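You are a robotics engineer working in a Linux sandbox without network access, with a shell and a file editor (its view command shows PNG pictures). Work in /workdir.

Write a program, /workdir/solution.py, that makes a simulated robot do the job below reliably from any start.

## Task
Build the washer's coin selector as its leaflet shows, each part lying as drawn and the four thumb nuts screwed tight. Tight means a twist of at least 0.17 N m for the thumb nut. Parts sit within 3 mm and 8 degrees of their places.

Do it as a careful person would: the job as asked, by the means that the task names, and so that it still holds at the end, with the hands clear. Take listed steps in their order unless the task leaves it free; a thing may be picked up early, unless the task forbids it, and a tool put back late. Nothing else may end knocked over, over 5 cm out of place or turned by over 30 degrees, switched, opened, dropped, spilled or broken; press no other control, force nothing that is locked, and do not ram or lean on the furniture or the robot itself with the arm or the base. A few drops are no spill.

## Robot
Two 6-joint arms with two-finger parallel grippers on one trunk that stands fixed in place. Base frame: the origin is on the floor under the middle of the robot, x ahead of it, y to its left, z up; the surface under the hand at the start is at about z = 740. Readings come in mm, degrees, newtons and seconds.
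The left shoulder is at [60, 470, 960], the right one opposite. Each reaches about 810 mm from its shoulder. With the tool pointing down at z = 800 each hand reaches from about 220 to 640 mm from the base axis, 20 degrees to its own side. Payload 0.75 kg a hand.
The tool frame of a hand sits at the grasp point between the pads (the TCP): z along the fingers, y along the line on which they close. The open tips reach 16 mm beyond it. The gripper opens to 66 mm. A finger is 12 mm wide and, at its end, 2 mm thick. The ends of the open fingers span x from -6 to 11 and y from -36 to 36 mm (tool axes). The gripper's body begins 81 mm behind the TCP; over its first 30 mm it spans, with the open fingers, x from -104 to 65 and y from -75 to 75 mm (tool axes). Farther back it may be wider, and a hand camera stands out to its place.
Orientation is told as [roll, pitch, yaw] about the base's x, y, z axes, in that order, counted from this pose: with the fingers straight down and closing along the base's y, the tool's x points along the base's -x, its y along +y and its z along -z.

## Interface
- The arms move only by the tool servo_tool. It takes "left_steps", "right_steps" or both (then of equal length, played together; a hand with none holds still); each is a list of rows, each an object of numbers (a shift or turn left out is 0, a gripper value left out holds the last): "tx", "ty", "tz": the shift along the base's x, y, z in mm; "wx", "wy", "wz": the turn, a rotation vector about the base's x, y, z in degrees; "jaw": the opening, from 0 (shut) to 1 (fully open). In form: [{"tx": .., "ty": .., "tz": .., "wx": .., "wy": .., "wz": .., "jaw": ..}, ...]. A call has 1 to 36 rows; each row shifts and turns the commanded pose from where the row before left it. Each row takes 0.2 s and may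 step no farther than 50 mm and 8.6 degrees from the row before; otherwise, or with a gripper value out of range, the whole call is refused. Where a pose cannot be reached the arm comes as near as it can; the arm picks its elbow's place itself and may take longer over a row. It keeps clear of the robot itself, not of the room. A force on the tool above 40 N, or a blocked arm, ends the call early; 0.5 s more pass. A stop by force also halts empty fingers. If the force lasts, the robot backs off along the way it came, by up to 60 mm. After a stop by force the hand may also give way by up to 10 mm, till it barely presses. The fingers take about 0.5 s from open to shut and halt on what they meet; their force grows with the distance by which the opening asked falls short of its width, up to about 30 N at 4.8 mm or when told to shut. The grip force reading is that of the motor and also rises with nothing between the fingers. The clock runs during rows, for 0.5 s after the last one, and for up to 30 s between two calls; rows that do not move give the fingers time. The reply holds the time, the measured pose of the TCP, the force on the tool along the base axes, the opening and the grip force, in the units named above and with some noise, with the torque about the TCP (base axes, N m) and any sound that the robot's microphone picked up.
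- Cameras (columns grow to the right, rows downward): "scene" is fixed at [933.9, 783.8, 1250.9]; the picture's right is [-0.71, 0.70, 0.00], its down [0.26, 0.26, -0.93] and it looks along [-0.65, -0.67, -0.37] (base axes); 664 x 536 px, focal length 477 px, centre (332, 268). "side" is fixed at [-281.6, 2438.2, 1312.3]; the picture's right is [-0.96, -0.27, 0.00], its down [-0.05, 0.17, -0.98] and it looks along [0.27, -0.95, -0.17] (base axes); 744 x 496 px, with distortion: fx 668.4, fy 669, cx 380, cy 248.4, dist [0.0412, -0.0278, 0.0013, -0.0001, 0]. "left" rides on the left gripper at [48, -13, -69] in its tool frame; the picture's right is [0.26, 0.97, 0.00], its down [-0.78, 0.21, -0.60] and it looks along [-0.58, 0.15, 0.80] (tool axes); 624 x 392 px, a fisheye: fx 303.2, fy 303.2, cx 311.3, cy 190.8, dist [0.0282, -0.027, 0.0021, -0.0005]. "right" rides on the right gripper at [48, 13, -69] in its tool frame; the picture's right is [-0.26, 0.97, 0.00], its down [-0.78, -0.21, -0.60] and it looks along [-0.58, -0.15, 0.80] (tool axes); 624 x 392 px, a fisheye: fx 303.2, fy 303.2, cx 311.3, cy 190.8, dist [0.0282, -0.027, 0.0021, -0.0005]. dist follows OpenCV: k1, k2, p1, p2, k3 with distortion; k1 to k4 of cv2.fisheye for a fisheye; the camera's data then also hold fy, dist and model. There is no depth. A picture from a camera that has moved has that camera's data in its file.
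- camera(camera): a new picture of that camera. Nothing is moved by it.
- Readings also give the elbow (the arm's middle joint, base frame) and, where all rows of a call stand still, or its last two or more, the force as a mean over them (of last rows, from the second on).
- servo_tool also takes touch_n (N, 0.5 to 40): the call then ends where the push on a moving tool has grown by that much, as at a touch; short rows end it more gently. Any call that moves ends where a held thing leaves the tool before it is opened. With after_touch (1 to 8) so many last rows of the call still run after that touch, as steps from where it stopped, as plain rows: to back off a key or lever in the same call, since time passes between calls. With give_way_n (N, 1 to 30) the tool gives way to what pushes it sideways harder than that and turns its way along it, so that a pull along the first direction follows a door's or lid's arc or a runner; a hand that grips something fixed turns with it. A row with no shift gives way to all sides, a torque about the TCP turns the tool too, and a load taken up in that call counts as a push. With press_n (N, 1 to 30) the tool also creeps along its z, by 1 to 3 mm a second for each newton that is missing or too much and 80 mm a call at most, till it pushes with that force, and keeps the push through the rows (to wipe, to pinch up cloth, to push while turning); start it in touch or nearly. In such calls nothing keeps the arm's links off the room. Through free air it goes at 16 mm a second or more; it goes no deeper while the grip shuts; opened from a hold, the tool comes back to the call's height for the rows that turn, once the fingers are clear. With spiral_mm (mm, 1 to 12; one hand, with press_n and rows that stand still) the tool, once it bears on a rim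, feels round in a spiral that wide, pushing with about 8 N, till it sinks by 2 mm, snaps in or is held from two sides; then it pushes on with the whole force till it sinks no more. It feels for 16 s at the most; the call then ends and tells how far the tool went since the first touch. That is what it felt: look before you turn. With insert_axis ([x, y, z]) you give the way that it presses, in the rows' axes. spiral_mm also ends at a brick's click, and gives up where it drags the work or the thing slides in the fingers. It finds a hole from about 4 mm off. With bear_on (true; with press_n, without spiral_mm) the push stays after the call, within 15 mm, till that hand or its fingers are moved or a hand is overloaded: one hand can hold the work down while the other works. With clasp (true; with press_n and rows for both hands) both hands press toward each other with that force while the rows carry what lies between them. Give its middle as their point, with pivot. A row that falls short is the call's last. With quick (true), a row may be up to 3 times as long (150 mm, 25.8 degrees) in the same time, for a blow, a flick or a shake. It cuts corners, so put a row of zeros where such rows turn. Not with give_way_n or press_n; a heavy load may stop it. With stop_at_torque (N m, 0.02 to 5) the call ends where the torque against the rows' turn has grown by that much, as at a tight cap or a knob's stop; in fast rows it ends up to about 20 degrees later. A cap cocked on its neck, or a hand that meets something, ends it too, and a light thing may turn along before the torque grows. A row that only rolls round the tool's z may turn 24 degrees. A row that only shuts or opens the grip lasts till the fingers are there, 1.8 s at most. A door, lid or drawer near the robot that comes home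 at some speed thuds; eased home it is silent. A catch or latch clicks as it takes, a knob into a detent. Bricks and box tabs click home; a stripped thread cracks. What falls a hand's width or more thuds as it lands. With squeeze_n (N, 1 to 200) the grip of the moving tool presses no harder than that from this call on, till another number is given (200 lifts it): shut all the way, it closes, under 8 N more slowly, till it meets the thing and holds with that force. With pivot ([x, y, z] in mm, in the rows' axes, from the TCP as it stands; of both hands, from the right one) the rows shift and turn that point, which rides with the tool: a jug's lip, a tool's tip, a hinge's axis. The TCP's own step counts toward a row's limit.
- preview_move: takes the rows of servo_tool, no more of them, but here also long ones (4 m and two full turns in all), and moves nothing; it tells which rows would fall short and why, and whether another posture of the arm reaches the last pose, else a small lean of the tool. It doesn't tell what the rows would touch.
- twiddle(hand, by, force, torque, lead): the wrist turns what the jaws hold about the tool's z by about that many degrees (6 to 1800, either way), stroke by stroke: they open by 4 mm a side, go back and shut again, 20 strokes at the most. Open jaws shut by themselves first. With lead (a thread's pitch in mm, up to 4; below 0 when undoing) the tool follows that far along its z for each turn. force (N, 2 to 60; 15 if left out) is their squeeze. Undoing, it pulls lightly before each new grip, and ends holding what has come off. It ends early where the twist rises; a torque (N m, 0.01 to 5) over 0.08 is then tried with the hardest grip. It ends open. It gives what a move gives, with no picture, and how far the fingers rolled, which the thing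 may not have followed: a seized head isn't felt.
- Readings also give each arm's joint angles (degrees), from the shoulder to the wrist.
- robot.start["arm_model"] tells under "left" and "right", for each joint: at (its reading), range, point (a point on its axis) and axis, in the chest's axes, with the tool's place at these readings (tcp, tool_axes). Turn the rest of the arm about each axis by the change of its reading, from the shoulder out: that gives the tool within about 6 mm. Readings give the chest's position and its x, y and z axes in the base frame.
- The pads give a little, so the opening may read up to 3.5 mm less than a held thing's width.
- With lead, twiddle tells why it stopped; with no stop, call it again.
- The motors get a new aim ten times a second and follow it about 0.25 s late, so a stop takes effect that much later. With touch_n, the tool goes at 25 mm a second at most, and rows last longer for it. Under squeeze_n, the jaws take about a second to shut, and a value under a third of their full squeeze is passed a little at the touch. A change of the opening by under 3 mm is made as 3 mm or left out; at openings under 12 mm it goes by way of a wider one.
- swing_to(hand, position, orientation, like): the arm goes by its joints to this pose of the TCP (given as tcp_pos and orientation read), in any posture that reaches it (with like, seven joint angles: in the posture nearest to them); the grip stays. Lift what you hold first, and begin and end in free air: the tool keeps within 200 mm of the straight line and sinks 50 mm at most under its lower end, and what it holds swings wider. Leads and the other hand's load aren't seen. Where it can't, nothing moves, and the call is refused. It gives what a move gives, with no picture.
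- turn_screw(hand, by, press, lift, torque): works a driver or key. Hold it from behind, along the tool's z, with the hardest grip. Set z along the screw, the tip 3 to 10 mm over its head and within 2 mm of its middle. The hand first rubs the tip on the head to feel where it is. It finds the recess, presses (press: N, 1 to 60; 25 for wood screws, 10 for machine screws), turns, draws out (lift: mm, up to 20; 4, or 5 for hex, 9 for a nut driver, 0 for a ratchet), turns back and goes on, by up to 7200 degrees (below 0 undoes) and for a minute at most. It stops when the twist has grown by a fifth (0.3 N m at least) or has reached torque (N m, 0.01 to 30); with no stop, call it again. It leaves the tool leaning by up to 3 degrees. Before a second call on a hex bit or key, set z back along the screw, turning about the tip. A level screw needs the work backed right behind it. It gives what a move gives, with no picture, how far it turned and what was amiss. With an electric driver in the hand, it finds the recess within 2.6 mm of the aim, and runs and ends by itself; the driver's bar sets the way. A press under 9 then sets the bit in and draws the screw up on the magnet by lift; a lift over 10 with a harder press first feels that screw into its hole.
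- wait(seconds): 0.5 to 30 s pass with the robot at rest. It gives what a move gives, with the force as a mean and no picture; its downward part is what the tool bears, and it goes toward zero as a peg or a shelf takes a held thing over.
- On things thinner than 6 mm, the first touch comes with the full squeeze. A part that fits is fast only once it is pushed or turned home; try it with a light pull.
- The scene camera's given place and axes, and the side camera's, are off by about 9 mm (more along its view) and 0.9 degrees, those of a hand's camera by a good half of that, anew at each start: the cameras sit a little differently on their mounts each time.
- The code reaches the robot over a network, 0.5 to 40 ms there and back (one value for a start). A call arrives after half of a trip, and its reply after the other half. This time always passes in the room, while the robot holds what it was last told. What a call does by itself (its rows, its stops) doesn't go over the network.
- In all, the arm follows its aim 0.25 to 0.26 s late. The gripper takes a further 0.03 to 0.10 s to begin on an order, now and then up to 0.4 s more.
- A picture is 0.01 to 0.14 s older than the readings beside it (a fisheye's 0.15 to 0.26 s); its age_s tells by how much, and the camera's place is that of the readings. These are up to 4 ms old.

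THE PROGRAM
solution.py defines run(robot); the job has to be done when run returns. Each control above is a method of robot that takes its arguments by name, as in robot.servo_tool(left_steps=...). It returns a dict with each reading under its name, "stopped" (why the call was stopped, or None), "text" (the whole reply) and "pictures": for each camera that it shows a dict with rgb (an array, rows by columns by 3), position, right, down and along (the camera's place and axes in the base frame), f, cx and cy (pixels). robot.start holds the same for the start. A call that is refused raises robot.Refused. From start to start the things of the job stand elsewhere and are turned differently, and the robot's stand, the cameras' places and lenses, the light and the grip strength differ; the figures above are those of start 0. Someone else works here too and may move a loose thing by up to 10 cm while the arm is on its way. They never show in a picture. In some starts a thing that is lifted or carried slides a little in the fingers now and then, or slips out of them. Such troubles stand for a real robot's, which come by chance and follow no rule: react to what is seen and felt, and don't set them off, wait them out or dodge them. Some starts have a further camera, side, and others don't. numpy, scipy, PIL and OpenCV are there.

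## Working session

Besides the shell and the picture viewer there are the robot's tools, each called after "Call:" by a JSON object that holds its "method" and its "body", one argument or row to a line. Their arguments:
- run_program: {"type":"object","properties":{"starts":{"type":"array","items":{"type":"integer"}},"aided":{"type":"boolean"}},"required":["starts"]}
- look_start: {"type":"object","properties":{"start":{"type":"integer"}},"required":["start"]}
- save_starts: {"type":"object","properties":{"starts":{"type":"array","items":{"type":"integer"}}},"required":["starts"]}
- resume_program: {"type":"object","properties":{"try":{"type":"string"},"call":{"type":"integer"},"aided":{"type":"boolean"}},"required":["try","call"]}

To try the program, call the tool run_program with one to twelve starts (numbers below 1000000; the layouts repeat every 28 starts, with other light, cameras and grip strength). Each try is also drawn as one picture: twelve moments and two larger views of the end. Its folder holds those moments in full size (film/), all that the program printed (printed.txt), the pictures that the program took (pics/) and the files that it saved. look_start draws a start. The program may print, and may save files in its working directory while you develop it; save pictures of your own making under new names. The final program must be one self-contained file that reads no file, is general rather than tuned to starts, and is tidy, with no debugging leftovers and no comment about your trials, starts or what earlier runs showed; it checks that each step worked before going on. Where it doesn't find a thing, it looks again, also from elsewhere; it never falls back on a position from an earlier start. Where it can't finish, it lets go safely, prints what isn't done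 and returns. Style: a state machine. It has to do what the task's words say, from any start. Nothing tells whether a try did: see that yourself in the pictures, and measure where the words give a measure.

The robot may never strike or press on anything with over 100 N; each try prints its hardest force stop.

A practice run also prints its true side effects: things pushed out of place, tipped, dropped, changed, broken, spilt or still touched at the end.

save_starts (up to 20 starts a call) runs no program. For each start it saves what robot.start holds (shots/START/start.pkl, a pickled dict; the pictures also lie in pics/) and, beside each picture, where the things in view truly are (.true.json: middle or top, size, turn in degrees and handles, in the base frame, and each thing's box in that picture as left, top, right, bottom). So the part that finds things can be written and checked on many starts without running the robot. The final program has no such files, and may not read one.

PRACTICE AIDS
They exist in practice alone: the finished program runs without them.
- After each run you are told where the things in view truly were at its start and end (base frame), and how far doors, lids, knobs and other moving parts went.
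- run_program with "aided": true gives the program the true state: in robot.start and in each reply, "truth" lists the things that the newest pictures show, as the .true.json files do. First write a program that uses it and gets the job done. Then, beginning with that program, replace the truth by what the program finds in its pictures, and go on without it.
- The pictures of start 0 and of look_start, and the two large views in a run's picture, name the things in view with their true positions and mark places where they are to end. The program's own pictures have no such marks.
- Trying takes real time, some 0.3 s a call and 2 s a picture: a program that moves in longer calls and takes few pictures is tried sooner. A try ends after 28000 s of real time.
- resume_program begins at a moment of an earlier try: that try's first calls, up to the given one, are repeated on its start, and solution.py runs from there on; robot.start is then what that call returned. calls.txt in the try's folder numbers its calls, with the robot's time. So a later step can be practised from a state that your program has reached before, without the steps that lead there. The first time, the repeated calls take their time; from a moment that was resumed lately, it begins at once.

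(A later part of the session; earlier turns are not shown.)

View /workdir/pics/m1.png

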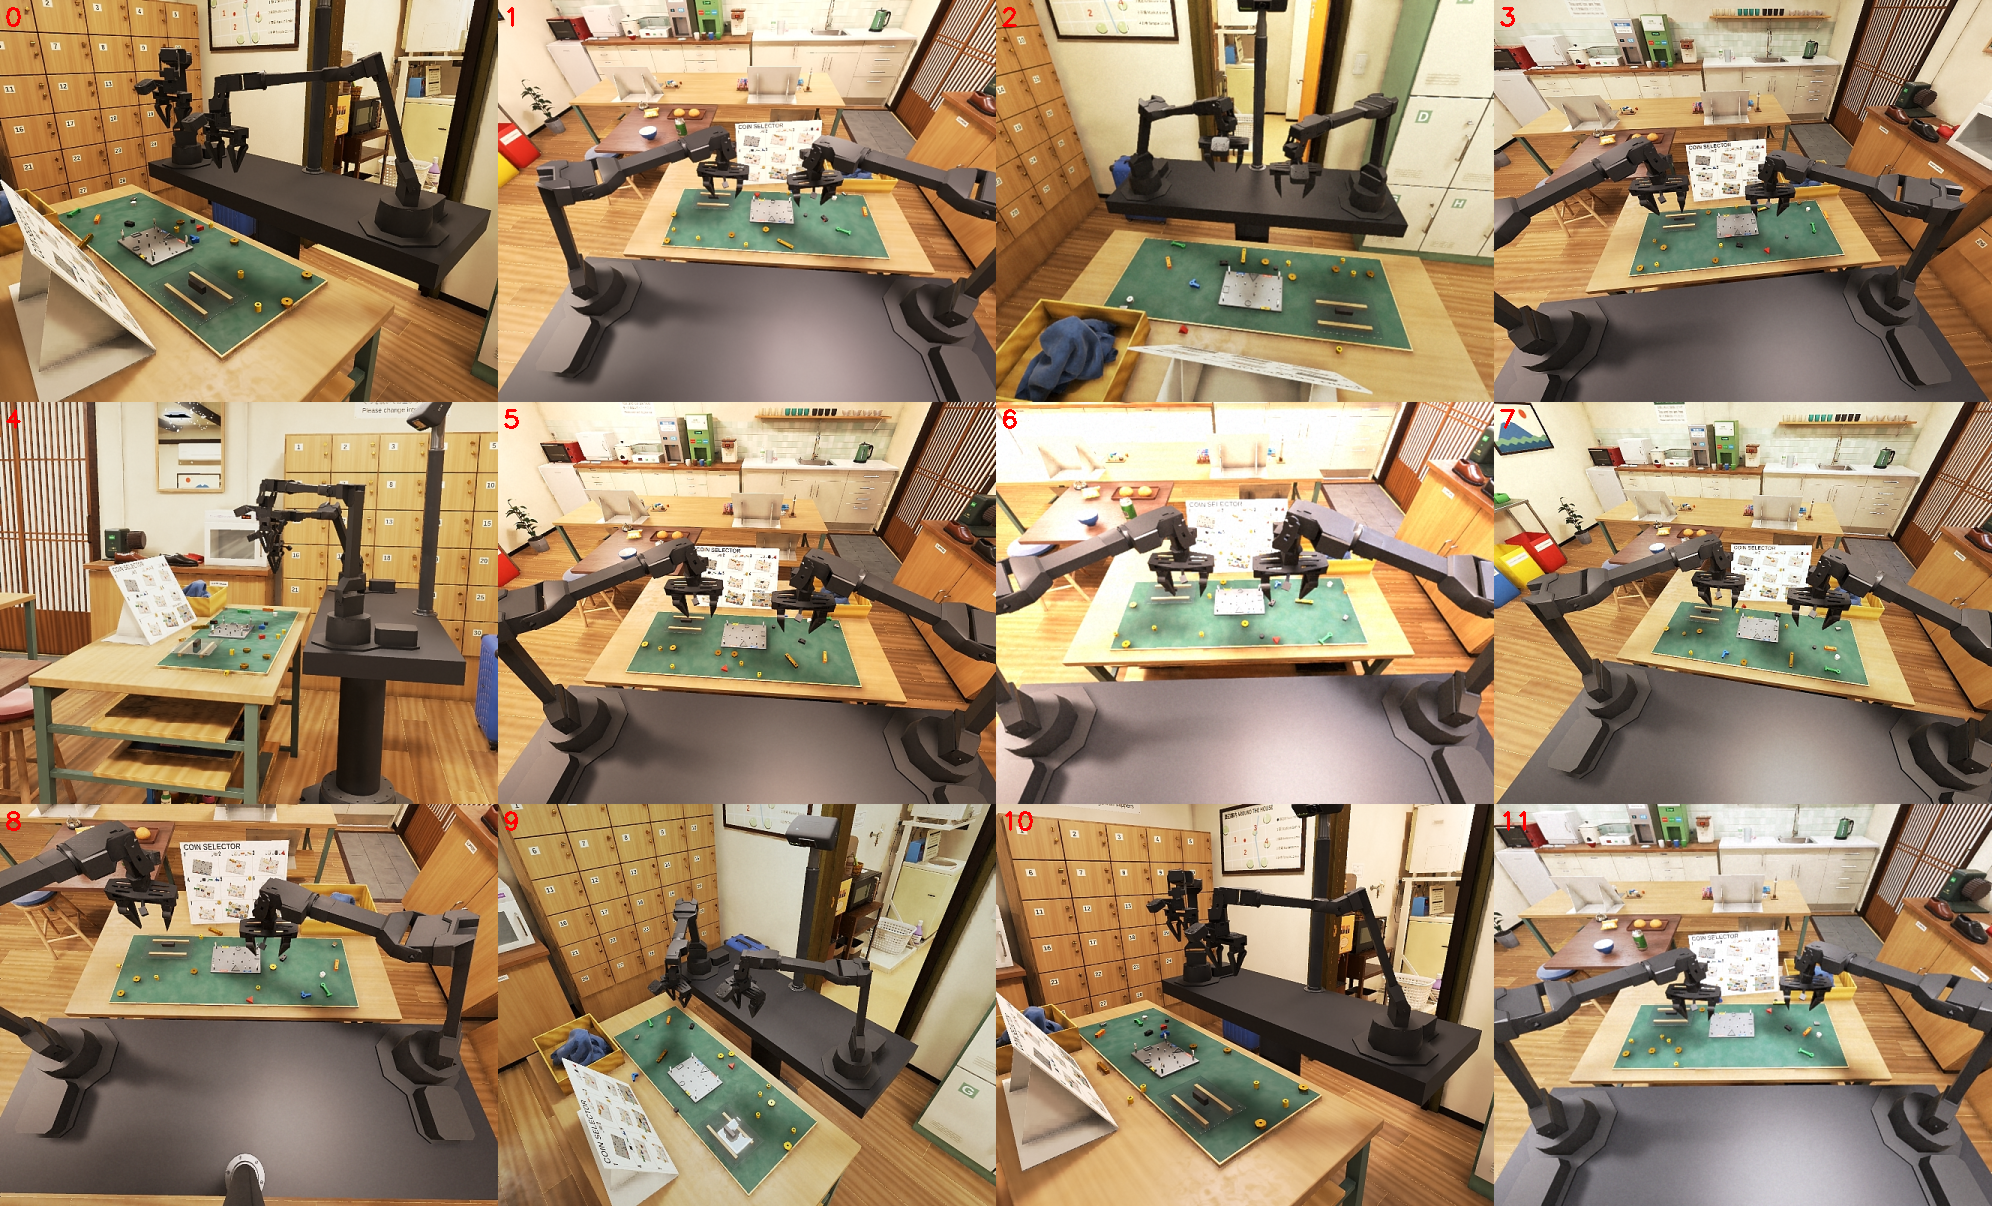

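```bash
cd /workdir; cat > lib0.py <<'E'
import numpy as np, cv2, time, pickle
from scipy.spatial.transform import Rotation as Rot
R0=np.diag([-1.,1,-1])
def rpy2R(o): return Rot.from_euler('xyz',o,degrees=True).as_matrix()@R0
def R2rpy(R): return Rot.from_matrix(R@R0).as_euler('xyz',degrees=True)
def ray(p,u,v):
    x=(u-p['cx'])/p['f']; y=(v-p['cy'])/p.get('fy',p['f'])
    if p.get('model')=='fisheye':
        rd=np.hypot(x,y); k=p['dist']; th=rd
        for _ in range(10): th=rd/(1+k[0]*th**2+k[1]*th**4+k[2]*th**6+k[3]*th**8)
        s=np.sin(th)/max(rd,1e-9); d=np.array([x*s,y*s,np.cos(th)])
    else: d=np.array([x,y,1.])
    return d[0]*np.array(p['right'])+d[1]*np.array(p['down'])+d[2]*np.array(p['along'])
def hit(p,u,v,z):
    d=ray(p,u,v); o=np.array(p['position']); return o+d*(z-o[2])/d[2]
E
python3 - <<'E'
from lib0 import *
s=pickle.load(open('shots/0/start.pkl','rb'))
p=s['pictures']['left']
print(hit(p,370,265,740),hit(p,170,237,740))
p=s['pictures']['right']
print(hit(p,380,225,740),hit(p,360,105,755),hit(p,362,185,755),hit(p,490,97,755))
p=s['pictures']['scene']
print(hit(p,207,470,740),hit(p,45,372,740),hit(p,298,473,751),hit(p,437,373,751),hit(p,185,254,751))
E
cat > solution.py <<'E'
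import numpy as np, cv2, time, pickle
from scipy.spatial.transform import Rotation as Rot
R0=np.diag([-1.,1,-1])
def rpy2R(o): return Rot.from_euler('xyz',o,degrees=True).as_matrix()@R0
def run(robot):
    print([m for m in dir(robot) if not m.startswith('_')])
    st=robot.start
    print(st.get('truth'))
    cur={h:(np.array(st[h+'_tcp_pos']),rpy2R(st[h+'_orientation'])) for h in ('left','right')}
    def go(h,p,o,jaw=None):
        p=np.array(p,float);R=rpy2R(o);p0,Ra=cur[h]
        w=Rot.from_matrix(R@Ra.T).as_rotvec(degrees=True)
        n=int(max(np.linalg.norm(p-p0)/30,np.linalg.norm(w)/8,1))+1
        d=(p-p0)/n;w=w/n
        rows=[dict(tx=d[0],ty=d[1],tz=d[2],wx=w[0],wy=w[1],wz=w[2]) for _ in range(n)]+[{},{}]
        t=time.time()
        r=robot.servo_tool(**{h+'_steps':rows})
        print('cmd',p,o,'took',time.time()-t); print(r['text']); print(list(r.keys()), list(r['pictures']))
        cur[h]=(p,R)
        return r
    go('right',[330,-300,1000],[0,0,0])
    for p,o in [([560,40,1020],[0,-20,0]),([620,130,980],[0,-20,0]),([620,-40,980],[0,-20,0]),([590,130,900],[0,-20,0]),([590,-40,900],[0,-20,0]),([500,-40,900],[0,30,0]),([480,-40,830],[0,30,0]),([480,-40,850],[0,0,0])]:
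        go('left',p,o)
        t=time.time()
        r=robot.camera(camera='left'); print('cam',time.time()-t,r['text'],r.keys(), r.get('truth'))
E
```

```text
[647.36309175 297.73795784 740.        ] [666.03003586 -38.15912605 740.        ]
[ 642.83574168 -133.05010485  740.        ] [ 409.68554358 -132.81795495  755.        ] [ 537.538804   -151.75917182  755.        ] [431.37657185  56.72926803 755.        ]
[694.85873527 287.5952267  740.        ] [ 785.31047721 -140.62174893  740.        ] [613.85892298 390.11559779 751.        ] [275.17651073 385.99980503 751.        ] [ 286.7723935  -528.01720234  751.        ]
```

Call:
{"method": "run_program", "body": {
  "starts": [0]
}}

```text
start 0: the program ran to its end; ended at 17 s after 17 calls; force stops 0; side effects: none; picture: runs/004_start0/film.png
truly, at the start (base frame, mm): long coin ramp middle [622.0, -208.0, 757.0], turned -151.0 degrees; short coin ramp middle [527.0, -339.0, 758.0], turned 58.0 degrees; parting wedge middle [331.0, -47.0, 758.0], turned 175.0 degrees; brake magnet middle [311.0, -103.0, 758.0], turned 92.0 degrees; gauge roller middle [374.0, -380.0, 758.0], turned -147.0 degrees; bounce anvil middle [355.0, -417.0, 758.0], turned 120.0 degrees; coin cradle middle [389.0, 5.0, 758.0], turned -87.0 degrees; return lever middle [559.0, -452.0, 758.0], turned -147.0 degrees; counting switch middle [468.0, -230.0, 758.0], turned 111.0 degrees; selector cover middle [540.0, 225.0, 776.0], turned -90.0 degrees; cover spacer middle [387.0, -83.0, 759.0], turned -69.0 degrees; cover spacer middle [293.0, -31.0, 759.0], turned -106.0 degrees; cover spacer middle [420.0, 240.0, 759.0], turned -90.0 degrees; cover spacer middle [481.0, 357.0, 759.0], turned 135.0 degrees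; thumb nut middle [315.0, 103.0, 757.0], turned -174.0 degrees; thumb nut middle [348.0, -119.0, 757.0], turned -95.0 degrees
truly, at the end (base frame, mm): long coin ramp middle [622.0, -208.0, 757.0], turned -151.0 degrees; short coin ramp middle [527.0, -339.0, 758.0], turned 58.0 degrees; parting wedge middle [331.0, -47.0, 758.0], turned 175.0 degrees; brake magnet middle [311.0, -103.0, 758.0], turned 92.0 degrees; gauge roller middle [374.0, -380.0, 758.0], turned -147.0 degrees; bounce anvil middle [355.0, -417.0, 758.0], turned 120.0 degrees; coin cradle middle [389.0, 5.0, 758.0], turned -87.0 degrees; return lever middle [559.0, -452.0, 758.0], turned -147.0 degrees; counting switch middle [468.0, -230.0, 758.0], turned 111.0 degrees; selector cover middle [540.0, 225.0, 776.0], turned -90.0 degrees; cover spacer middle [387.0, -83.0, 759.0], turned -69.0 degrees; cover spacer middle [293.0, -31.0, 759.0], turned -106.0 degrees; cover spacer middle [420.0, 240.0, 759.0], turned -90.0 degrees; cover spacer middle [481.0, 357.0, 759.0], turned 135.0 degrees; thumb nut middle [315.0, 103.0, 757.0], turned -174.0 degrees; thumb nut middle [348.0, -119.0, 757.0], turned -95.0 degrees
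ft_elbow: [285.8, 286.9, 1056.1]
right_tcp_pos: [329.4, -299.8, 1000.2]
right_orientation: [0.1, 0.4, -0.1]
right_force: [3.6, 3.7, 0.3]
right_mean force: [4.84, 3.1, 0.48]
right_wrist_torque: [-0.13, 0.08, 0.0]
right_grip_width: 66.0
right_finger_force: 0.1
right_joint angles: [32.1, -6.2, 0.0, 108.7, 0.3, 77.8, 32.1]
right_elbow: [83.2, -456.0, 1264.9]
left joints allow a turn about the tool's z of: [210.0, -130.0]
chest position: [0.1, 0.2, 959.9]
chest axes: [[1.0, 0.0, 0.0], [0.0, 1.0, 0.0], [0.0, 0.0, 1.0]]
['stopped', 'text', 'time_s', 'left_tcp_pos', 'left_orientation', 'left_force', 'left_mean force', 'left_wrist_torque', 'left_grip_width', 'left_finger_force', 'left_joint angles', 'left_elbow', 'right_tcp_pos', 'right_orientation', 'right_force', 'right_mean force', 'right_wrist_torque', 'right_grip_width', 'right_finger_force', 'right_joint angles', 'right_elbow', "left joints allow a turn about the tool's z of", 'chest position', 'chest axes', 'pictures'] []
cam 0.6591811180114746 taken dict_keys(['stopped', 'text', 'taken', 'pictures']) None
cmd [480. -40. 850.] [0, 0, 0] took 0.9646296501159668
time_s: 17.0
left_tcp_pos: [402.8, 105.4, 831.1]
left_orientation: [0.7, 2.4, -0.3]
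left_force: [9.1, -10.7, -4.0]
left_mean force: [10.3, -10.33, -3.31]
left_wrist_torque: [0.12, 0.22, 0.02]
left_grip_width: 66.0
left_finger_force: 0.1
left_joint angles: [46.3, 39.1, 0.0, 75.5, 1.4, 67.6, 45.3]
left_elbow: [223.0, 300.0, 1155.0]
right_tcp_pos: [329.4, -299.8, 1000.2]
right_orientation: [0.1, 0.4, -0.1]
right_force: [5.3, 3.0, -0.2]
right_mean force: [4.62, 3.31, 0.22]
right_wrist_torque: [-0.13, 0.09, -0.06]
right_grip_width: 66.0
right_finger_force: 0.0
right_joint angles: [32.1, -6.2, 0.0, 108.7, 0.3, 77.8, 32.1]
right_elbow: [83.2, -456.0, 1264.9]
left joints allow a turn about the tool's z of: [220.0, -130.0]
chest position: [0.1, 0.2, 959.9]
chest axes: [[1.0, 0.0, 0.0], [0.0, 1.0, 0.0], [0.0, 0.0, 1.0]]
['stopped', 'text', 'time_s', 'left_tcp_pos', 'left_orientation', 'left_force', 'left_mean force', 'left_wrist_torque', 'left_grip_width', 'left_finger_force', 'left_joint angles', 'left_elbow', 'right_tcp_pos', 'right_orientation', 'right_force', 'right_mean force', 'right_wrist_torque', 'right_grip_width', 'right_finger_force', 'right_joint angles', 'right_elbow', "left joints allow a turn about the tool's z of", 'chest position', 'chest axes', 'pictures'] []
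cam 0.7540786266326904 taken dict_keys(['stopped', 'text', 'taken', 'pictures']) None
```

```bash
cd /workdir/runs/004_start0; ls . pics film; head -c 1500 printed.txt; grep -E "^cmd|left_tcp|left_ori|short|stop[^p]" printed.txt | grep -v "^\[" | cut -c1-400; cat calls.txt | cut -c1-200
```

```text
.:
calls.txt
film
film.png
pics
printed.txt
solution.py

film:
00_0s.png
01_0s.png
02_6s.png
03_6s.png
04_6s.png
05_12s.png
06_12s.png
07_17s.png
08_17s.png
09_17s.png
10_17s.png
11_17s.png

pics:
000_left.json
000_left.png
000_right.json
000_right.png
000_scene.json
000_scene.png
000_side.json
000_side.png
003_left.json
003_left.png
006_left.json
006_left.png
008_left.json
008_left.png
010_left.json
010_left.png
013_left.json
013_left.png
015_left.json
015_left.png
017_left.json
017_left.png
020_left.json
020_left.png
['Refused', 'start']
None
cmd [ 330. -300. 1000.] [0, 0, 0] took 1.1094727516174316
time_s: 2.0
left_tcp_pos: [335.6, 107.7, 996.9]
left_orientation: [0.9, 0.7, -0.2]
left_force: [-2.5, 3.4, -2.4]
left_mean force: [-3.02, 3.6, -2.65]
left_wrist_torque: [-0.21, -0.05, -0.01]
left_grip_width: 66.0
left_finger_force: 0.0
left_joint angles: [52.7, 20.4, 0.0, 74.2, 0.0, 86.6, 52.5]
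left_elbow: [157.0, 342.9, 1221.1]
right_tcp_pos: [330.3, -299.2, 1000.3]
right_orientation: [0.0, 0.4, -0.1]
right_force: [9.3, 5.4, 2.4]
right_mean force: [8.11, 5.61, 2.47]
right_wrist_torque: [-0.19, 0.2, -0.01]
right_grip_width: 66.0
right_finger_force: 0.1
right_joint angles: [32.2, -6.0, 0.0, 108.4, 0.3, 78.0, 32.1]
right_elbow: [84.0, -454.9, 1265.0]
right joints allow a turn about the tool's z of: [140.0, -200.0]
chest position: [0.1, 0.2, 959.9]
chest axes: [[1.0, 0.0, 0.0], [0.0, 1.0, 0.0], [0.0, 0.0, 1.0]]
['stopped', 'text', 'time_s', 'left_tcp_pos', 'left_orientation', 'left_force', 'left_mean force', 'left_wrist_torque', 'left_grip_width', 'left_finger_force', 'left_joint angles', 'left_elbow', 'right_tcp_pos', 'right_orientation', 'right_force', 'right_mean force', 'right_wrist_torque', 'right_grip_width', 'right_finger_force', 'right_joint angles', 'right_elbow', "right joints allow a turn about the tool's z of", 'chest position', 'chest axes', 'pictures'] []
cmd [ 560.   40. 1020.] [0, -20, 0] took 1.0834877490997314
time_s: 3.9
left_tcp_pos: [479.6, 64.5, 1010.8]
left_orientation: [0.cmd [ 330. -300. 1000.] [0, 0, 0] took 1.1094727516174316
left_tcp_pos: [335.6, 107.7, 996.9]
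left_orientation: [0.9, 0.7, -0.2]
cmd [ 560.   40. 1020.] [0, -20, 0] took 1.0834877490997314
left_tcp_pos: [479.6, 64.5, 1010.8]
left_orientation: [0.1, -12.4, -0.1]
left hand out of reach, approached as far as the arm can: row 6 (row 6: the arm is stretched; short by 27.0 mm and 2.0 degrees)
cmd [620. 130. 980.] [0, -20, 0] took 1.0952141284942627
left_tcp_pos: [539.5, 157.1, 956.3]
left_orientation: [0.9, -11.4, -0.1]
cmd [620. -40. 980.] [0, -20, 0] took 0.6418659687042236
left_tcp_pos: [537.1, 101.4, 966.1]
left_orientation: [0.3, -12.0, -0.5]
left hand out of reach, approached as far as the arm can: row 2 (row 2: the arm is stretched; short by 3.0 mm and 0.0 degrees)
cmd [590. 130. 900.] [0, -20, 0] took 1.365912675857544
left_tcp_pos: [505.7, 271.9, 882.2]
left_orientation: [0.4, -11.5, -0.2]
cmd [590. -40. 900.] [0, -20, 0] took 1.233062982559204
left_tcp_pos: [505.1, 102.8, 890.6]
left_orientation: [0.0, -12.5, -0.5]
cmd [500. -40. 900.] [0, 30, 0] took 1.14487886428833
left_tcp_pos: [426.9, 102.7, 891.6]
left_orientation: [0.1, 31.3, 0.4]
left hand out of reach, approached as far as the arm can: row 7 (row 7: the arm is stretched; short by 10.0 mm and 6.0 degrees)
cmd [480. -40. 830.] [0, 30, 0] took 0.8976597785949707
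left_tcp_pos: [402.7, 106.3, 808.7]
left_orientation: [1.2, 32.6, 1.2]
cmd [480. -40. 850.] [0, 0, 0] took 0.9646296501159668
left_tcp_pos: [402.8, 105.4, 831.1]
left_orientation: [0.7, 2.4, -0.3]
1 2.0 s servo_tool
2 3.9 s servo_tool
3 3.9 s camera
4 5.8 s servo_tool
5 5.9 s camera
6 6.9 s servo_tool
7 6.9 s camera
8 9.5 s servo_tool
9 9.5 s camera
10 11.7 s servo_tool
11 11.7 s camera
12 13.7 s servo_tool
13 13.7 s camera
14 15.2 s servo_tool
15 15.3 s camera
16 17.0 s servo_tool
17 17.1 s camera
```

View /workdir/runs/004_start0/film.png

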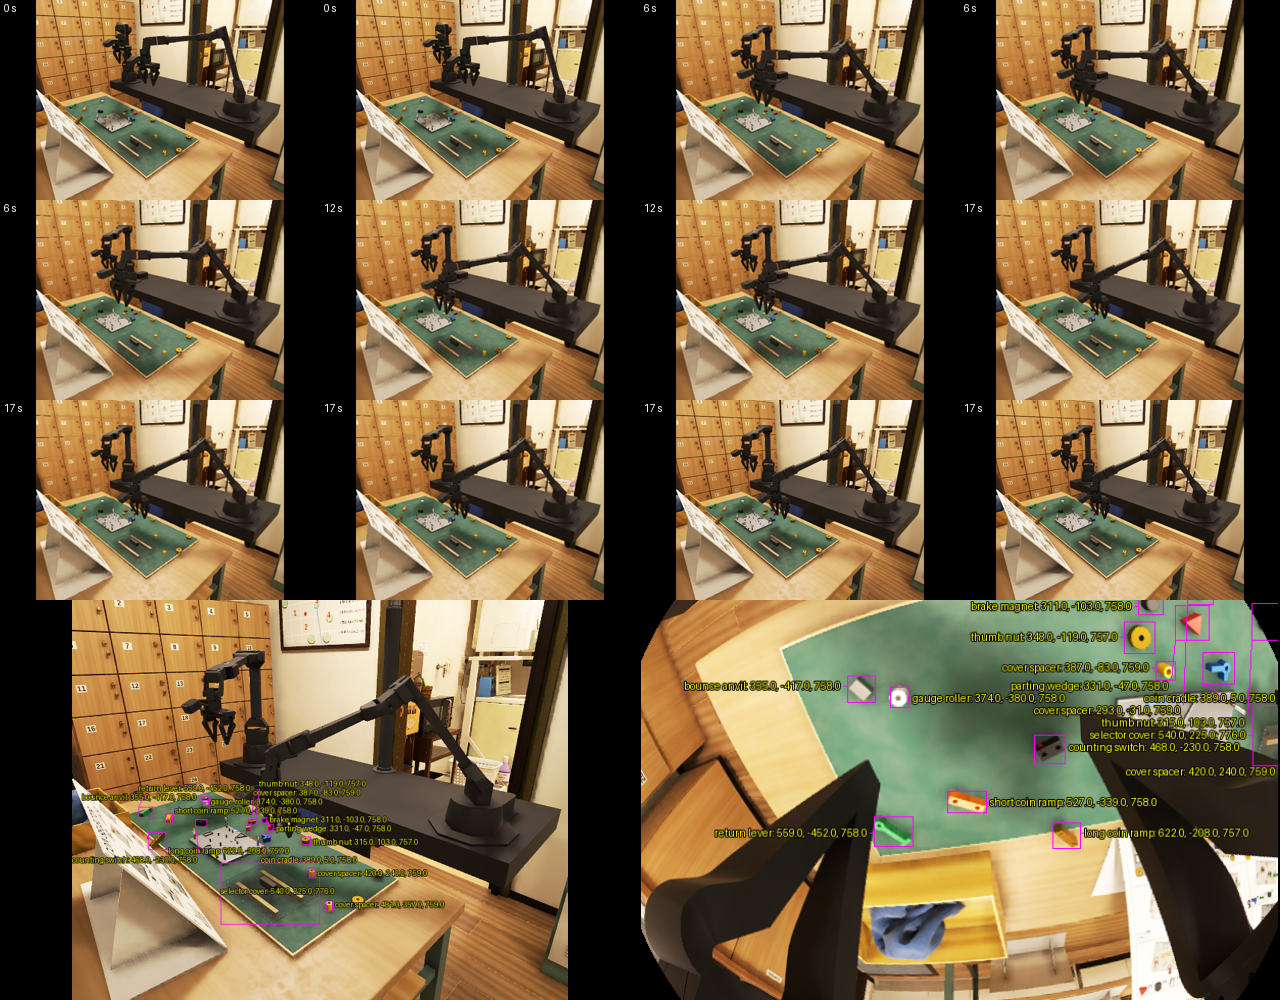

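```bash
cd /workdir/runs/004_start0; python3 - <<'E'
import cv2,numpy as np,glob
fs=sorted(glob.glob('pics/0[012][1-9]_left.png')+glob.glob('pics/0[12]0_left.png'))
ims=[cv2.imread(f)[::-1,::-1] for f in fs]
cv2.imwrite('/workdir/pics/m1.png',np.vstack([np.hstack(ims[i*2:i*2+2]) for i in range(4)]))
E
```

```text
(no output)
```

View /workdir/pics/m1.png

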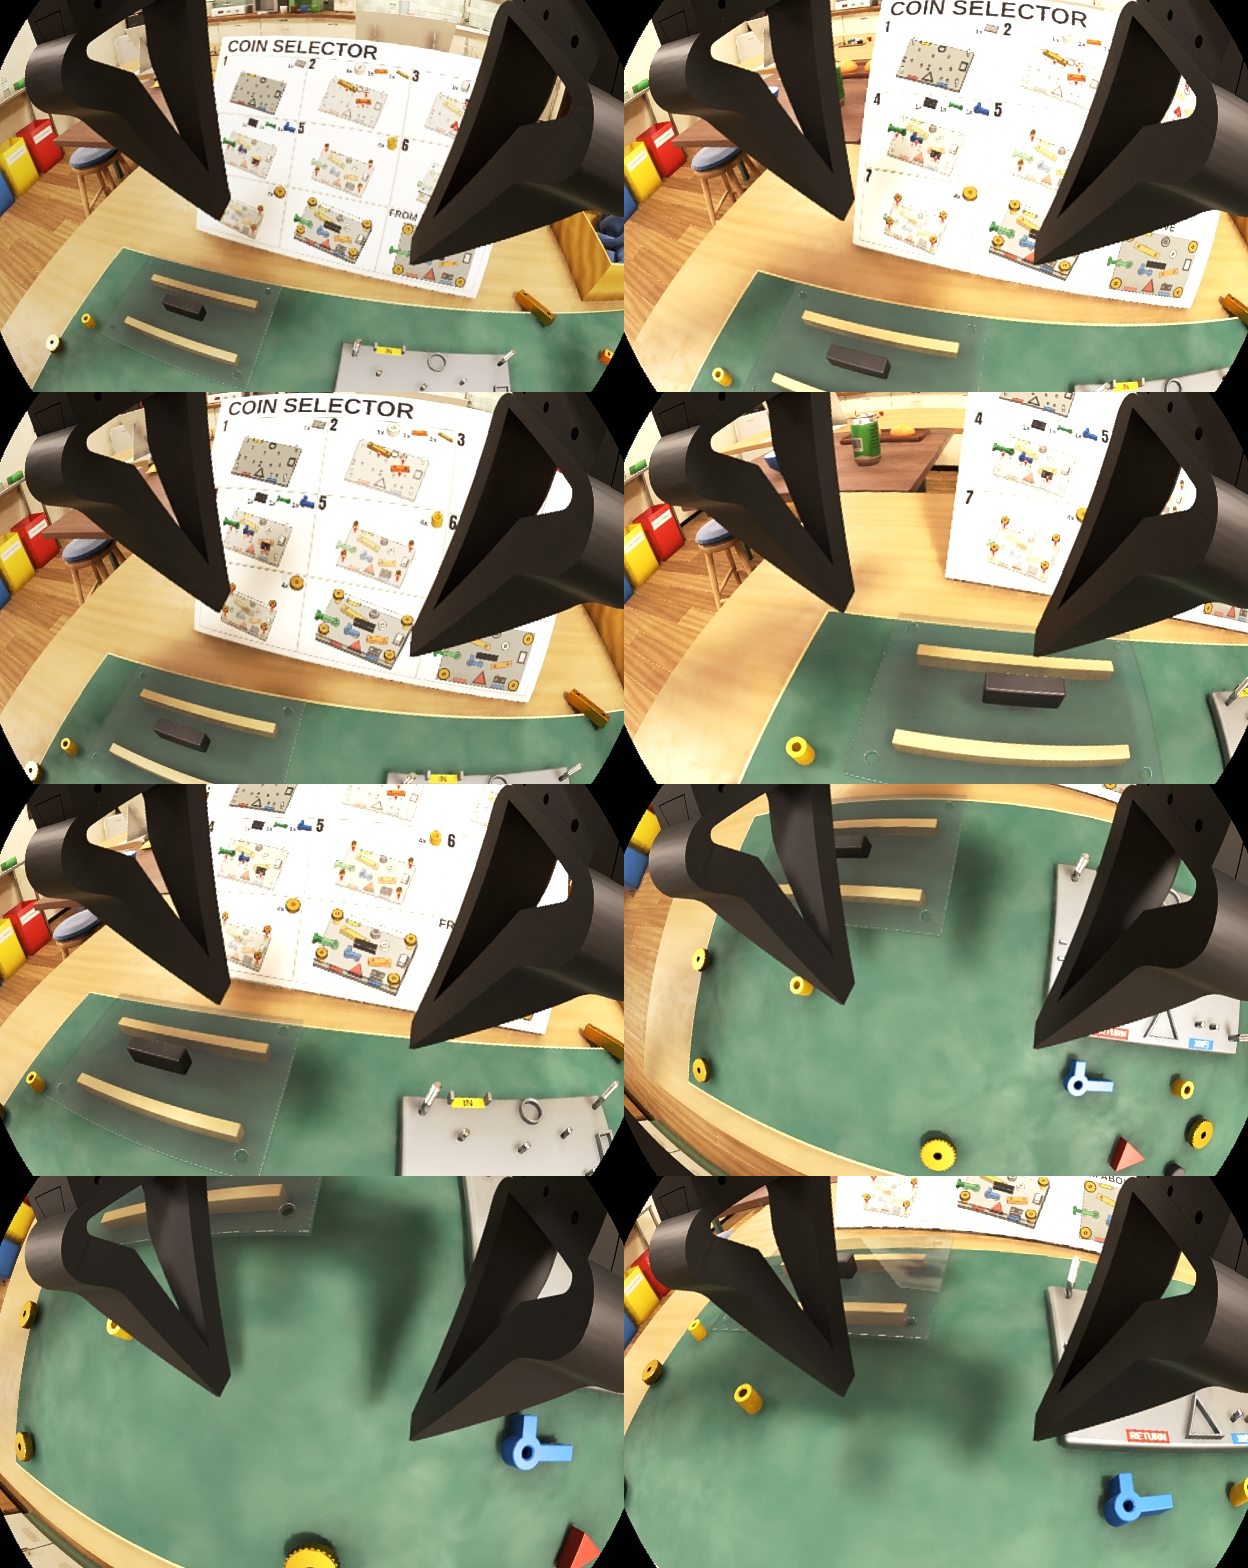

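```bash
cd /workdir; python3 - <<'E'
from lib0 import *
for i in (0,1,4,22):
  s=pickle.load(open(f'shots/{i}/start.pkl','rb'))
  for h in ('left','right'):
    m=s['arm_model'][h]; P=np.array(m['point']); 
    print(h,m['at'],[round(float(np.linalg.norm(a-b)),2) for a,b in [(P[3],P[1]),(P[5],P[3]),(np.array(m['tcp']),P[5])]], P[1], 'elev upper',np.degrees(np.arctan2(P[3][2],np.hypot(*(P[3]-P[1])[:2]))),'elev fore',np.degrees(np.arctan2((P[5]-P[3])[2],np.hypot(*(P[5]-P[3])[:2]))))
import json
# leaflet corners by triangulation
def load(f):
    p=json.load(open(f)); return p
def tri(obs):
    A=np.zeros((3,3));b=np.zeros(3)
    for p,u,v in obs:
        d=ray(p,u,v);d/=np.linalg.norm(d);M=np.eye(3)-np.outer(d,d);A+=M;b+=M@np.array(p['position'])
    return np.linalg.solve(A,b)
p1=load('runs/004_start0/pics/003_left.json');p2=load('runs/004_start0/pics/006_left.json');sc=load('runs/004_start0/pics/000_scene.json')
print(hit(p1,623-196,391-231,740),hit(p1,623-476,391-297,740))
print(tri([(p1,623-223,391-37),(sc,3,240)]))
p5=load('runs/004_start0/pics/013_left.json');p6=load('runs/004_start0/pics/015_left.json')
print('plate',hit(p5,623-403,391-(1096-784),757),hit(p5,623-616,391-(1104-784),757),hit(p6,623-(1056-624),391-(864-784),757),hit(p6,623-(1238-624),391-(1052-784),757))
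E
```

```text
left [52.72, 20.35, 0.0, 74.27, 0.01, 86.37, 52.48] [305.86, 300.04, 199.73] [ 60. 470.   0.] elev upper 58.43158892525082 elev fore -4.626195247924473
right [50.27, 6.81, 0.0, 80.88, 0.03, 93.19, 50.04] [305.82, 300.06, 199.82] [  60. -470.    0.] elev upper 71.9695121655722 elev fore 2.311128657679576
left [52.41, 18.7, 0.01, 72.95, 0.0, 89.24, 52.09] [305.88, 299.97, 199.72] [ 60. 470.   0.] elev upper 60.07514383822194 elev fore -1.66197813774896
right [51.04, 11.52, 0.0, 84.86, 0.17, 84.51, 50.74] [305.91, 299.94, 199.72] [  60. -470.    0.] elev upper 67.24576069363266 elev fore -6.393410585689491
left [38.51, -1.6, 0.0, 87.86, -0.18, 94.67, 38.39] [305.8, 300.04, 199.73] [ 60. 470.   0.] elev upper 80.38053107488489 elev fore 3.7454588001732043
right [55.45, 32.73, 0.0, 57.39, 0.14, 90.97, 55.19] [305.84, 299.99, 199.83] [  60. -470.    0.] elev upper 46.05282424631649 elev fore -0.11459623210119221
left [56.7, 40.42, 0.0, 38.47, 0.1, 102.25, 56.33] [305.89, 299.95, 199.74] [ 60. 470.   0.] elev upper 38.35140479238696 elev fore 11.110236776790606
right [28.44, -1.01, 0.0, 100.5, -0.08, 81.32, 28.24] [305.85, 300.01, 199.72] [  60. -470.    0.] elev upper 79.78674460106342 elev fore -9.496856408904174
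[664.68211974 277.28240097 740.        ] [ 660.1161774  -137.84216284  740.        ]
[ 829.35986857  257.47190597 1046.30650515]
plate [558.91622685  41.74232186 757.        ] [ 572.8741383  -205.26426338  757.        ] [555.08032684  52.01237063 757.        ] [ 438.41581962 -166.19784873  757.        ]
```

```bash
cd /workdir; cat > base_exp.py <<'E'
import numpy as np, cv2, time, pickle
from scipy.spatial.transform import Rotation as Rot
np.set_printoptions(precision=2,suppress=True,linewidth=200)
R0=np.diag([-1.,1,-1])
def rpy2R(o): return Rot.from_euler('xyz',o,degrees=True).as_matrix()@R0
def R2rpy(R): return Rot.from_matrix(R@R0).as_euler('xyz',degrees=True)
SH={'left':np.array([60,470,960.]),'right':np.array([60,-470,960.])}
CAMP={'left':np.array([48,-13,-69.]),'right':np.array([48,13,-69.])}
CAMR={'left':np.array([[0.26,0.97,0],[-0.78,0.21,-0.6],[-0.58,0.15,0.8]]).T,'right':np.array([[-0.26,0.97,0],[-0.78,-0.21,-0.6],[-0.58,-0.15,0.8]]).T}
def reach(h,p,R): return np.linalg.norm(np.array(p)-199.7*R[:,2]-SH[h])
class X:
    def __init__(s,robot):
        s.r=robot; s.last=robot.start; s.log=[]
    def pose(s,h): return np.array(s.last[h+'_tcp_pos']),rpy2R(s.last[h+'_orientation'])
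    def call(s,name,**k):
        r=getattr(s.r,name)(**k)
        if 'left_tcp_pos' in r: s.last=r
        s.log.append((name,k,{a:b for a,b in r.items()}))
        return r
    def go(s,h,p,R,jaw=None,step=30,still=2,**k):
        p=np.array(p,float);p0,Ra=s.pose(h)
        if np.shape(R)==(3,): R=rpy2R(R)
        w=Rot.from_matrix(R@Ra.T).as_rotvec(degrees=True)
        n=int(max(np.linalg.norm(p-p0)/step,np.linalg.norm(w)/8))+1
        d=(p-p0)/n;w=w/n
        rows=[dict(tx=d[0],ty=d[1],tz=d[2],wx=w[0],wy=w[1],wz=w[2]) for _ in range(n)]+[{} for _ in range(still)]
        if jaw is not None: rows[0]['jaw']=jaw
        r=s.call('servo_tool',**{h+'_steps':rows},**k)
        q,Rq=s.pose(h)
        print('go',h,p,R2rpy(R),'reach %.0f'%reach(h,p,R),'err',q-p,Rot.from_matrix(Rq@R.T).as_rotvec(degrees=True),'F',r[h+'_force'],r['stopped'],[l for l in r['text'].split('\n') if 'reach' in l])
        return r
    def pic(s,h):
        r=s.call('camera',camera=h); p=r['pictures'][h]
        return p
    def save(s): pickle.dump(s.log,open('log.pkl','wb'))
E
cat base_exp.py > solution.py; cat >> solution.py <<'E'
def run(robot):
    x=X(robot); h='left'
    x.go('right',[330,-300,1000],[0,0,0])
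    n=np.array([-0.878,0,0.479]); up=np.array([0.479,0,0.878])
    for s in (265,160,58):
        for y in ((355,220,85) if s!=160 else (85,220,355)):
            tgt=np.array([662,y,740])+s*up
            best=None
            for d in range(150,300,5):
              for pitch in range(-70,0,5):
                for yaw in range(-30,50,5):
                    R=rpy2R([0,pitch,yaw]); al=R@CAMR[h][:,2]
                    c=tgt-al*d; p=c-R@CAMP[h]
                    if reach(h,p,R)>595 or p[2]<815 or (p-tgt)@n<55: continue
                    sc=d/max(0.05,(-al@n))**1.0
                    if best is None or sc<best[0]: best=(sc,p,R,d)
            print(best[0],best[3])
            x.go(h,best[1],best[2],still=4); x.pic(h)
    x.go(h,[450,150,930],[0,0,0])
    for p,o in [([480,100,900],[0,20,0]),([470,140,830],[0,10,0]),([470,70,830],[0,0,0]),([520,100,830],[0,-10,0]),([490,130,830],[0,0,-90]),([490,60,830],[-20,0,-90])]:
        x.go(h,p,o,still=4); x.pic(h)
    x.save()
E
```

```text
(no output)
```

Call:
{"method": "run_program", "body": {
  "starts": [4]
}}

```text
start 4: the program ran to its end; ended at 40 s after 32 calls; force stops 0; side effects: none; picture: runs/005_start4/film.png
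truly, at the start (base frame, mm): long coin ramp middle [614.0, 76.0, 758.0], turned 30.0 degrees; short coin ramp middle [417.0, -317.0, 758.0], turned -4.0 degrees; parting wedge middle [364.0, 174.0, 758.0], turned -8.0 degrees; brake magnet middle [382.0, -46.0, 758.0], turned 162.0 degrees; gauge roller middle [372.0, -225.0, 758.0], turned -149.0 degrees; bounce anvil middle [608.0, -298.0, 758.0], turned -138.0 degrees; coin cradle middle [389.0, 17.0, 758.0], turned -74.0 degrees; return lever middle [514.0, -250.0, 758.0], turned -16.0 degrees; counting switch middle [587.0, -19.0, 758.0], turned 23.0 degrees; selector cover middle [540.0, 375.0, 776.0], turned -90.0 degrees; cover spacer middle [295.0, 82.0, 759.0], turned 128.0 degrees; cover spacer middle [306.0, 155.0, 759.0], turned 52.0 degrees; cover spacer middle [420.0, 390.0, 759.0], turned -90.0 degrees; cover spacer middle [396.0, 564.0, 746.0], turned 2.0 degrees; thumb nut middle [632.0, 240.0, 748.0], turned 5.0 degrees; thumb nut middle [379.0, 358.0, 757.0], turned 73.0 degrees
truly, at the end (base frame, mm): long coin ramp middle [614.0, 76.0, 758.0], turned 30.0 degrees; short coin ramp middle [417.0, -317.0, 758.0], turned -4.0 degrees; parting wedge middle [364.0, 174.0, 758.0], turned -8.0 degrees; brake magnet middle [382.0, -46.0, 758.0], turned 162.0 degrees; gauge roller middle [372.0, -225.0, 758.0], turned -149.0 degrees; bounce anvil middle [608.0, -298.0, 758.0], turned -138.0 degrees; coin cradle middle [389.0, 17.0, 758.0], turned -74.0 degrees; return lever middle [514.0, -250.0, 758.0], turned -16.0 degrees; counting switch middle [587.0, -19.0, 758.0], turned 23.0 degrees; selector cover middle [540.0, 375.0, 776.0], turned -90.0 degrees; cover spacer middle [295.0, 82.0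, 759.0], turned 128.0 degrees; cover spacer middle [306.0, 155.0, 759.0], turned 52.0 degrees; cover spacer middle [420.0, 390.0, 759.0], turned -90.0 degrees; cover spacer middle [396.0, 564.0, 746.0], turned 2.0 degrees; thumb nut middle [632.0, 240.0, 748.0], turned 5.0 degrees; thumb nut middle [379.0, 358.0, 757.0], turned 73.0 degrees
 5.6, 1.8] None []
155.1755355301687 150
go left [725.58 356.52 986.67] [  0. -40. -10.] reach 576 err [-5.58  0.28 -9.87] [-0.39  0.88 -0.35] F [-18.9, 2.1, -3.3] None []
159.38335290691666 150
go left [724.61 221.7  981.16] [ -0. -45. -10.] reach 594 err [ 4.29 -1.4   1.34] [ 0.09 -0.32 -0.16] F [10.1, -4.7, 4.0] None []
198.28461459692292 160
go left [716.11  99.8  963.37] [ -0. -60. -20.] reach 592 err [-1.21  0.9  -1.47] [ 0.32  0.73 -0.01] F [-17.9, 13.7, 0.5] None []
160.22784126219221 150
go left [674.71  92.29 888.97] [ -0. -45. -15.] reach 592 err [2.39 1.51 8.73] [-0.24 -1.18 -0.03] F [-6.1, 4.0, 1.7] None []
150.6024619867783 150
go left [678.62 220.94 905.15] [ -0. -30. -10.] reach 582 err [ -1.22   0.96 -25.05] [0.84 1.78 0.39] F [9.3, -3.8, -5.3] None []
150.05872938415257 150
go left [680.96 355.52 910.22] [  0. -25. -10.] reach 563 err [-1.06 -0.22  6.78] [-0.46 -0.02  0.09] F [9.0, -1.6, -3.5] None []
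150.05872938415257 150
go left [632.1  355.52 820.66] [  0. -25. -10.] reach 501 err [-4.4  -0.12  5.54] [-0.57 -0.1  -0.05] F [17.0, -3.3, -4.6] None []
150.05872938415257 150
go left [632.1  220.52 820.66] [  0. -25. -10.] reach 544 err [ 0.1  -0.02  6.74] [ 0.05 -1.23 -0.27] F [-15.2, 7.1, 1.2] None []
151.17034331077446 150
go left [630.07  91.17 815.59] [ -0. -30. -15.] reach 591 err [ 0.43 -2.57 -1.29] [ 0.22  0.15 -0.1 ] F [-21.0, 15.9, 1.9] None []
go left [450. 150. 930.] [0. 0. 0.] reach 532 err [ 7.5  0.  -4.3] [ 1.  -0.2  0.4] F [14.6, -11.2, -0.8] None []
go left [480. 100. 900.] [ 0. 20.  0.] reach 626 err [-8.8 12.1 14.8] [ 0.1  -5.2   0.07] F [-15.0, 11.7, -1.2] None ['left hand out of reach, approached as far as the arm can: row 3 (row 3: the arm is stretched; short by 14.0 mm and 5.0 degrees)']
go left [470. 140. 830.] [ 0. 10.  0.] reach 558 err [-2.2  1.2 -9.7] [0.39 1.4  0.03] F [18.0, -13.9, -4.0] None []
go left [470.  70. 830.] [0. 0. 0.] reach 577 err [ 0.2  2.2 10.9] [-0.3 -1.  -0.5] F [-12.3, 12.3, 1.6] None []
go left [520. 100. 830.] [  0. -10.   0.] reach 568 err [ 0.6 -2.1 -2.8] [-0.59 -0.    0.3 ] F [8.5, -6.7, 1.0] None []
go left [490. 130. 830.] [  0.   0. -90.] reach 553 err [ -1.8   1.1 -11.2] [0.4  2.1  0.01] F [13.6, -11.0, -5.0] None []
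go left [490.  60. 830.] [-20.   0. -90.] reach 648 err [ 2.4 34.2  5.7] [-0.48 -9.    0.34] F [-9.9, 8.3, 1.4] None ['left hand out of reach, approached as far as the arm can: row 2 (row 2: joint 2 at its end (1 is at the shoulder); short by 10.0 mm and 2.0 degrees)']
```

```bash
cd /workdir/runs/005_start4; ls . pics | tr '\n' ' '; cat > /workdir/cam.py <<'E'
import numpy as np, cv2, json, glob, pickle
def load(f):
    p=json.load(open(f.replace('.png','.json'))); p['rgb']=cv2.imread(f)[...,::-1].copy(); return p
def proj(p,X):
    X=np.asarray(X,float); A=np.array([p['right'],p['down'],p['along']]); c=(X-np.array(p['position']))@A.T
    if p.get('model')=='fisheye':
        r=np.hypot(c[...,0],c[...,1]); th=np.arctan2(r,c[...,2]); k=p['dist']
        d=th*(1+k[0]*th**2+k[1]*th**4+k[2]*th**6+k[3]*th**8)/np.maximum(r,1e-9)
        return np.stack([p['cx']+p['f']*c[...,0]*d,p['cy']+p['fy']*c[...,1]*d],-1)
    return np.stack([p['cx']+p['f']*c[...,0]/c[...,2],p['cy']+p['f']*c[...,1]/c[...,2]],-1)
def rect(p,o,ex,ey,w,h,s):
    u,v=np.meshgrid((np.arange(int(w*s))+.5)/s-w/2,(np.arange(int(h*s))+.5)/s-h/2)
    uv=proj(p,np.array(o)+u[...,None]*np.array(ex)+v[...,None]*np.array(ey)).astype(np.float32)
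    return cv2.remap(p['rgb'],uv[...,0],uv[...,1],cv2.INTER_CUBIC)
def save(f,im): cv2.imwrite(f,np.ascontiguousarray(im[...,::-1]))
E
cd /workdir; python3 - <<'E'
from cam import *
fs=sorted(glob.glob('runs/005_start4/pics/*_left.png'))[1:]
up=np.array([0.479,0,0.878]); k=0; T={}
for s in (265,160,58):
    for y in ((355,220,85) if s!=160 else (85,220,355)):
        T[s,y]=rect(load(fs[k]),np.array([662,y,740])+s*up,[0,-1,0],-up,170,140,3.2); k+=1
save('pics/m1.png',np.vstack([np.hstack([T[s,y] for y in (355,220,85)]) for s in (265,160,58)]))
E
```

```text
.: calls.txt film film.png log.pkl pics printed.txt solution.py  pics: 000_left.json 000_left.png 000_right.json 000_right.png 000_scene.json 000_scene.png 000_side.json 000_side.png 004_left.json 004_left.png 006_left.json 006_left.png 008_left.json 008_left.png 011_left.json 011_left.png 013_left.json 013_left.png 015_left.json 015_left.png 018_left.json 018_left.png 020_left.json 020_left.png 022_left.json 022_left.png 026_left.json 026_left.png 028_left.json 028_left.png 030_left.json 030_left.png 033_left.json 033_left.png 036_left.json 036_left.png 038_left.json 038_left.png 
```

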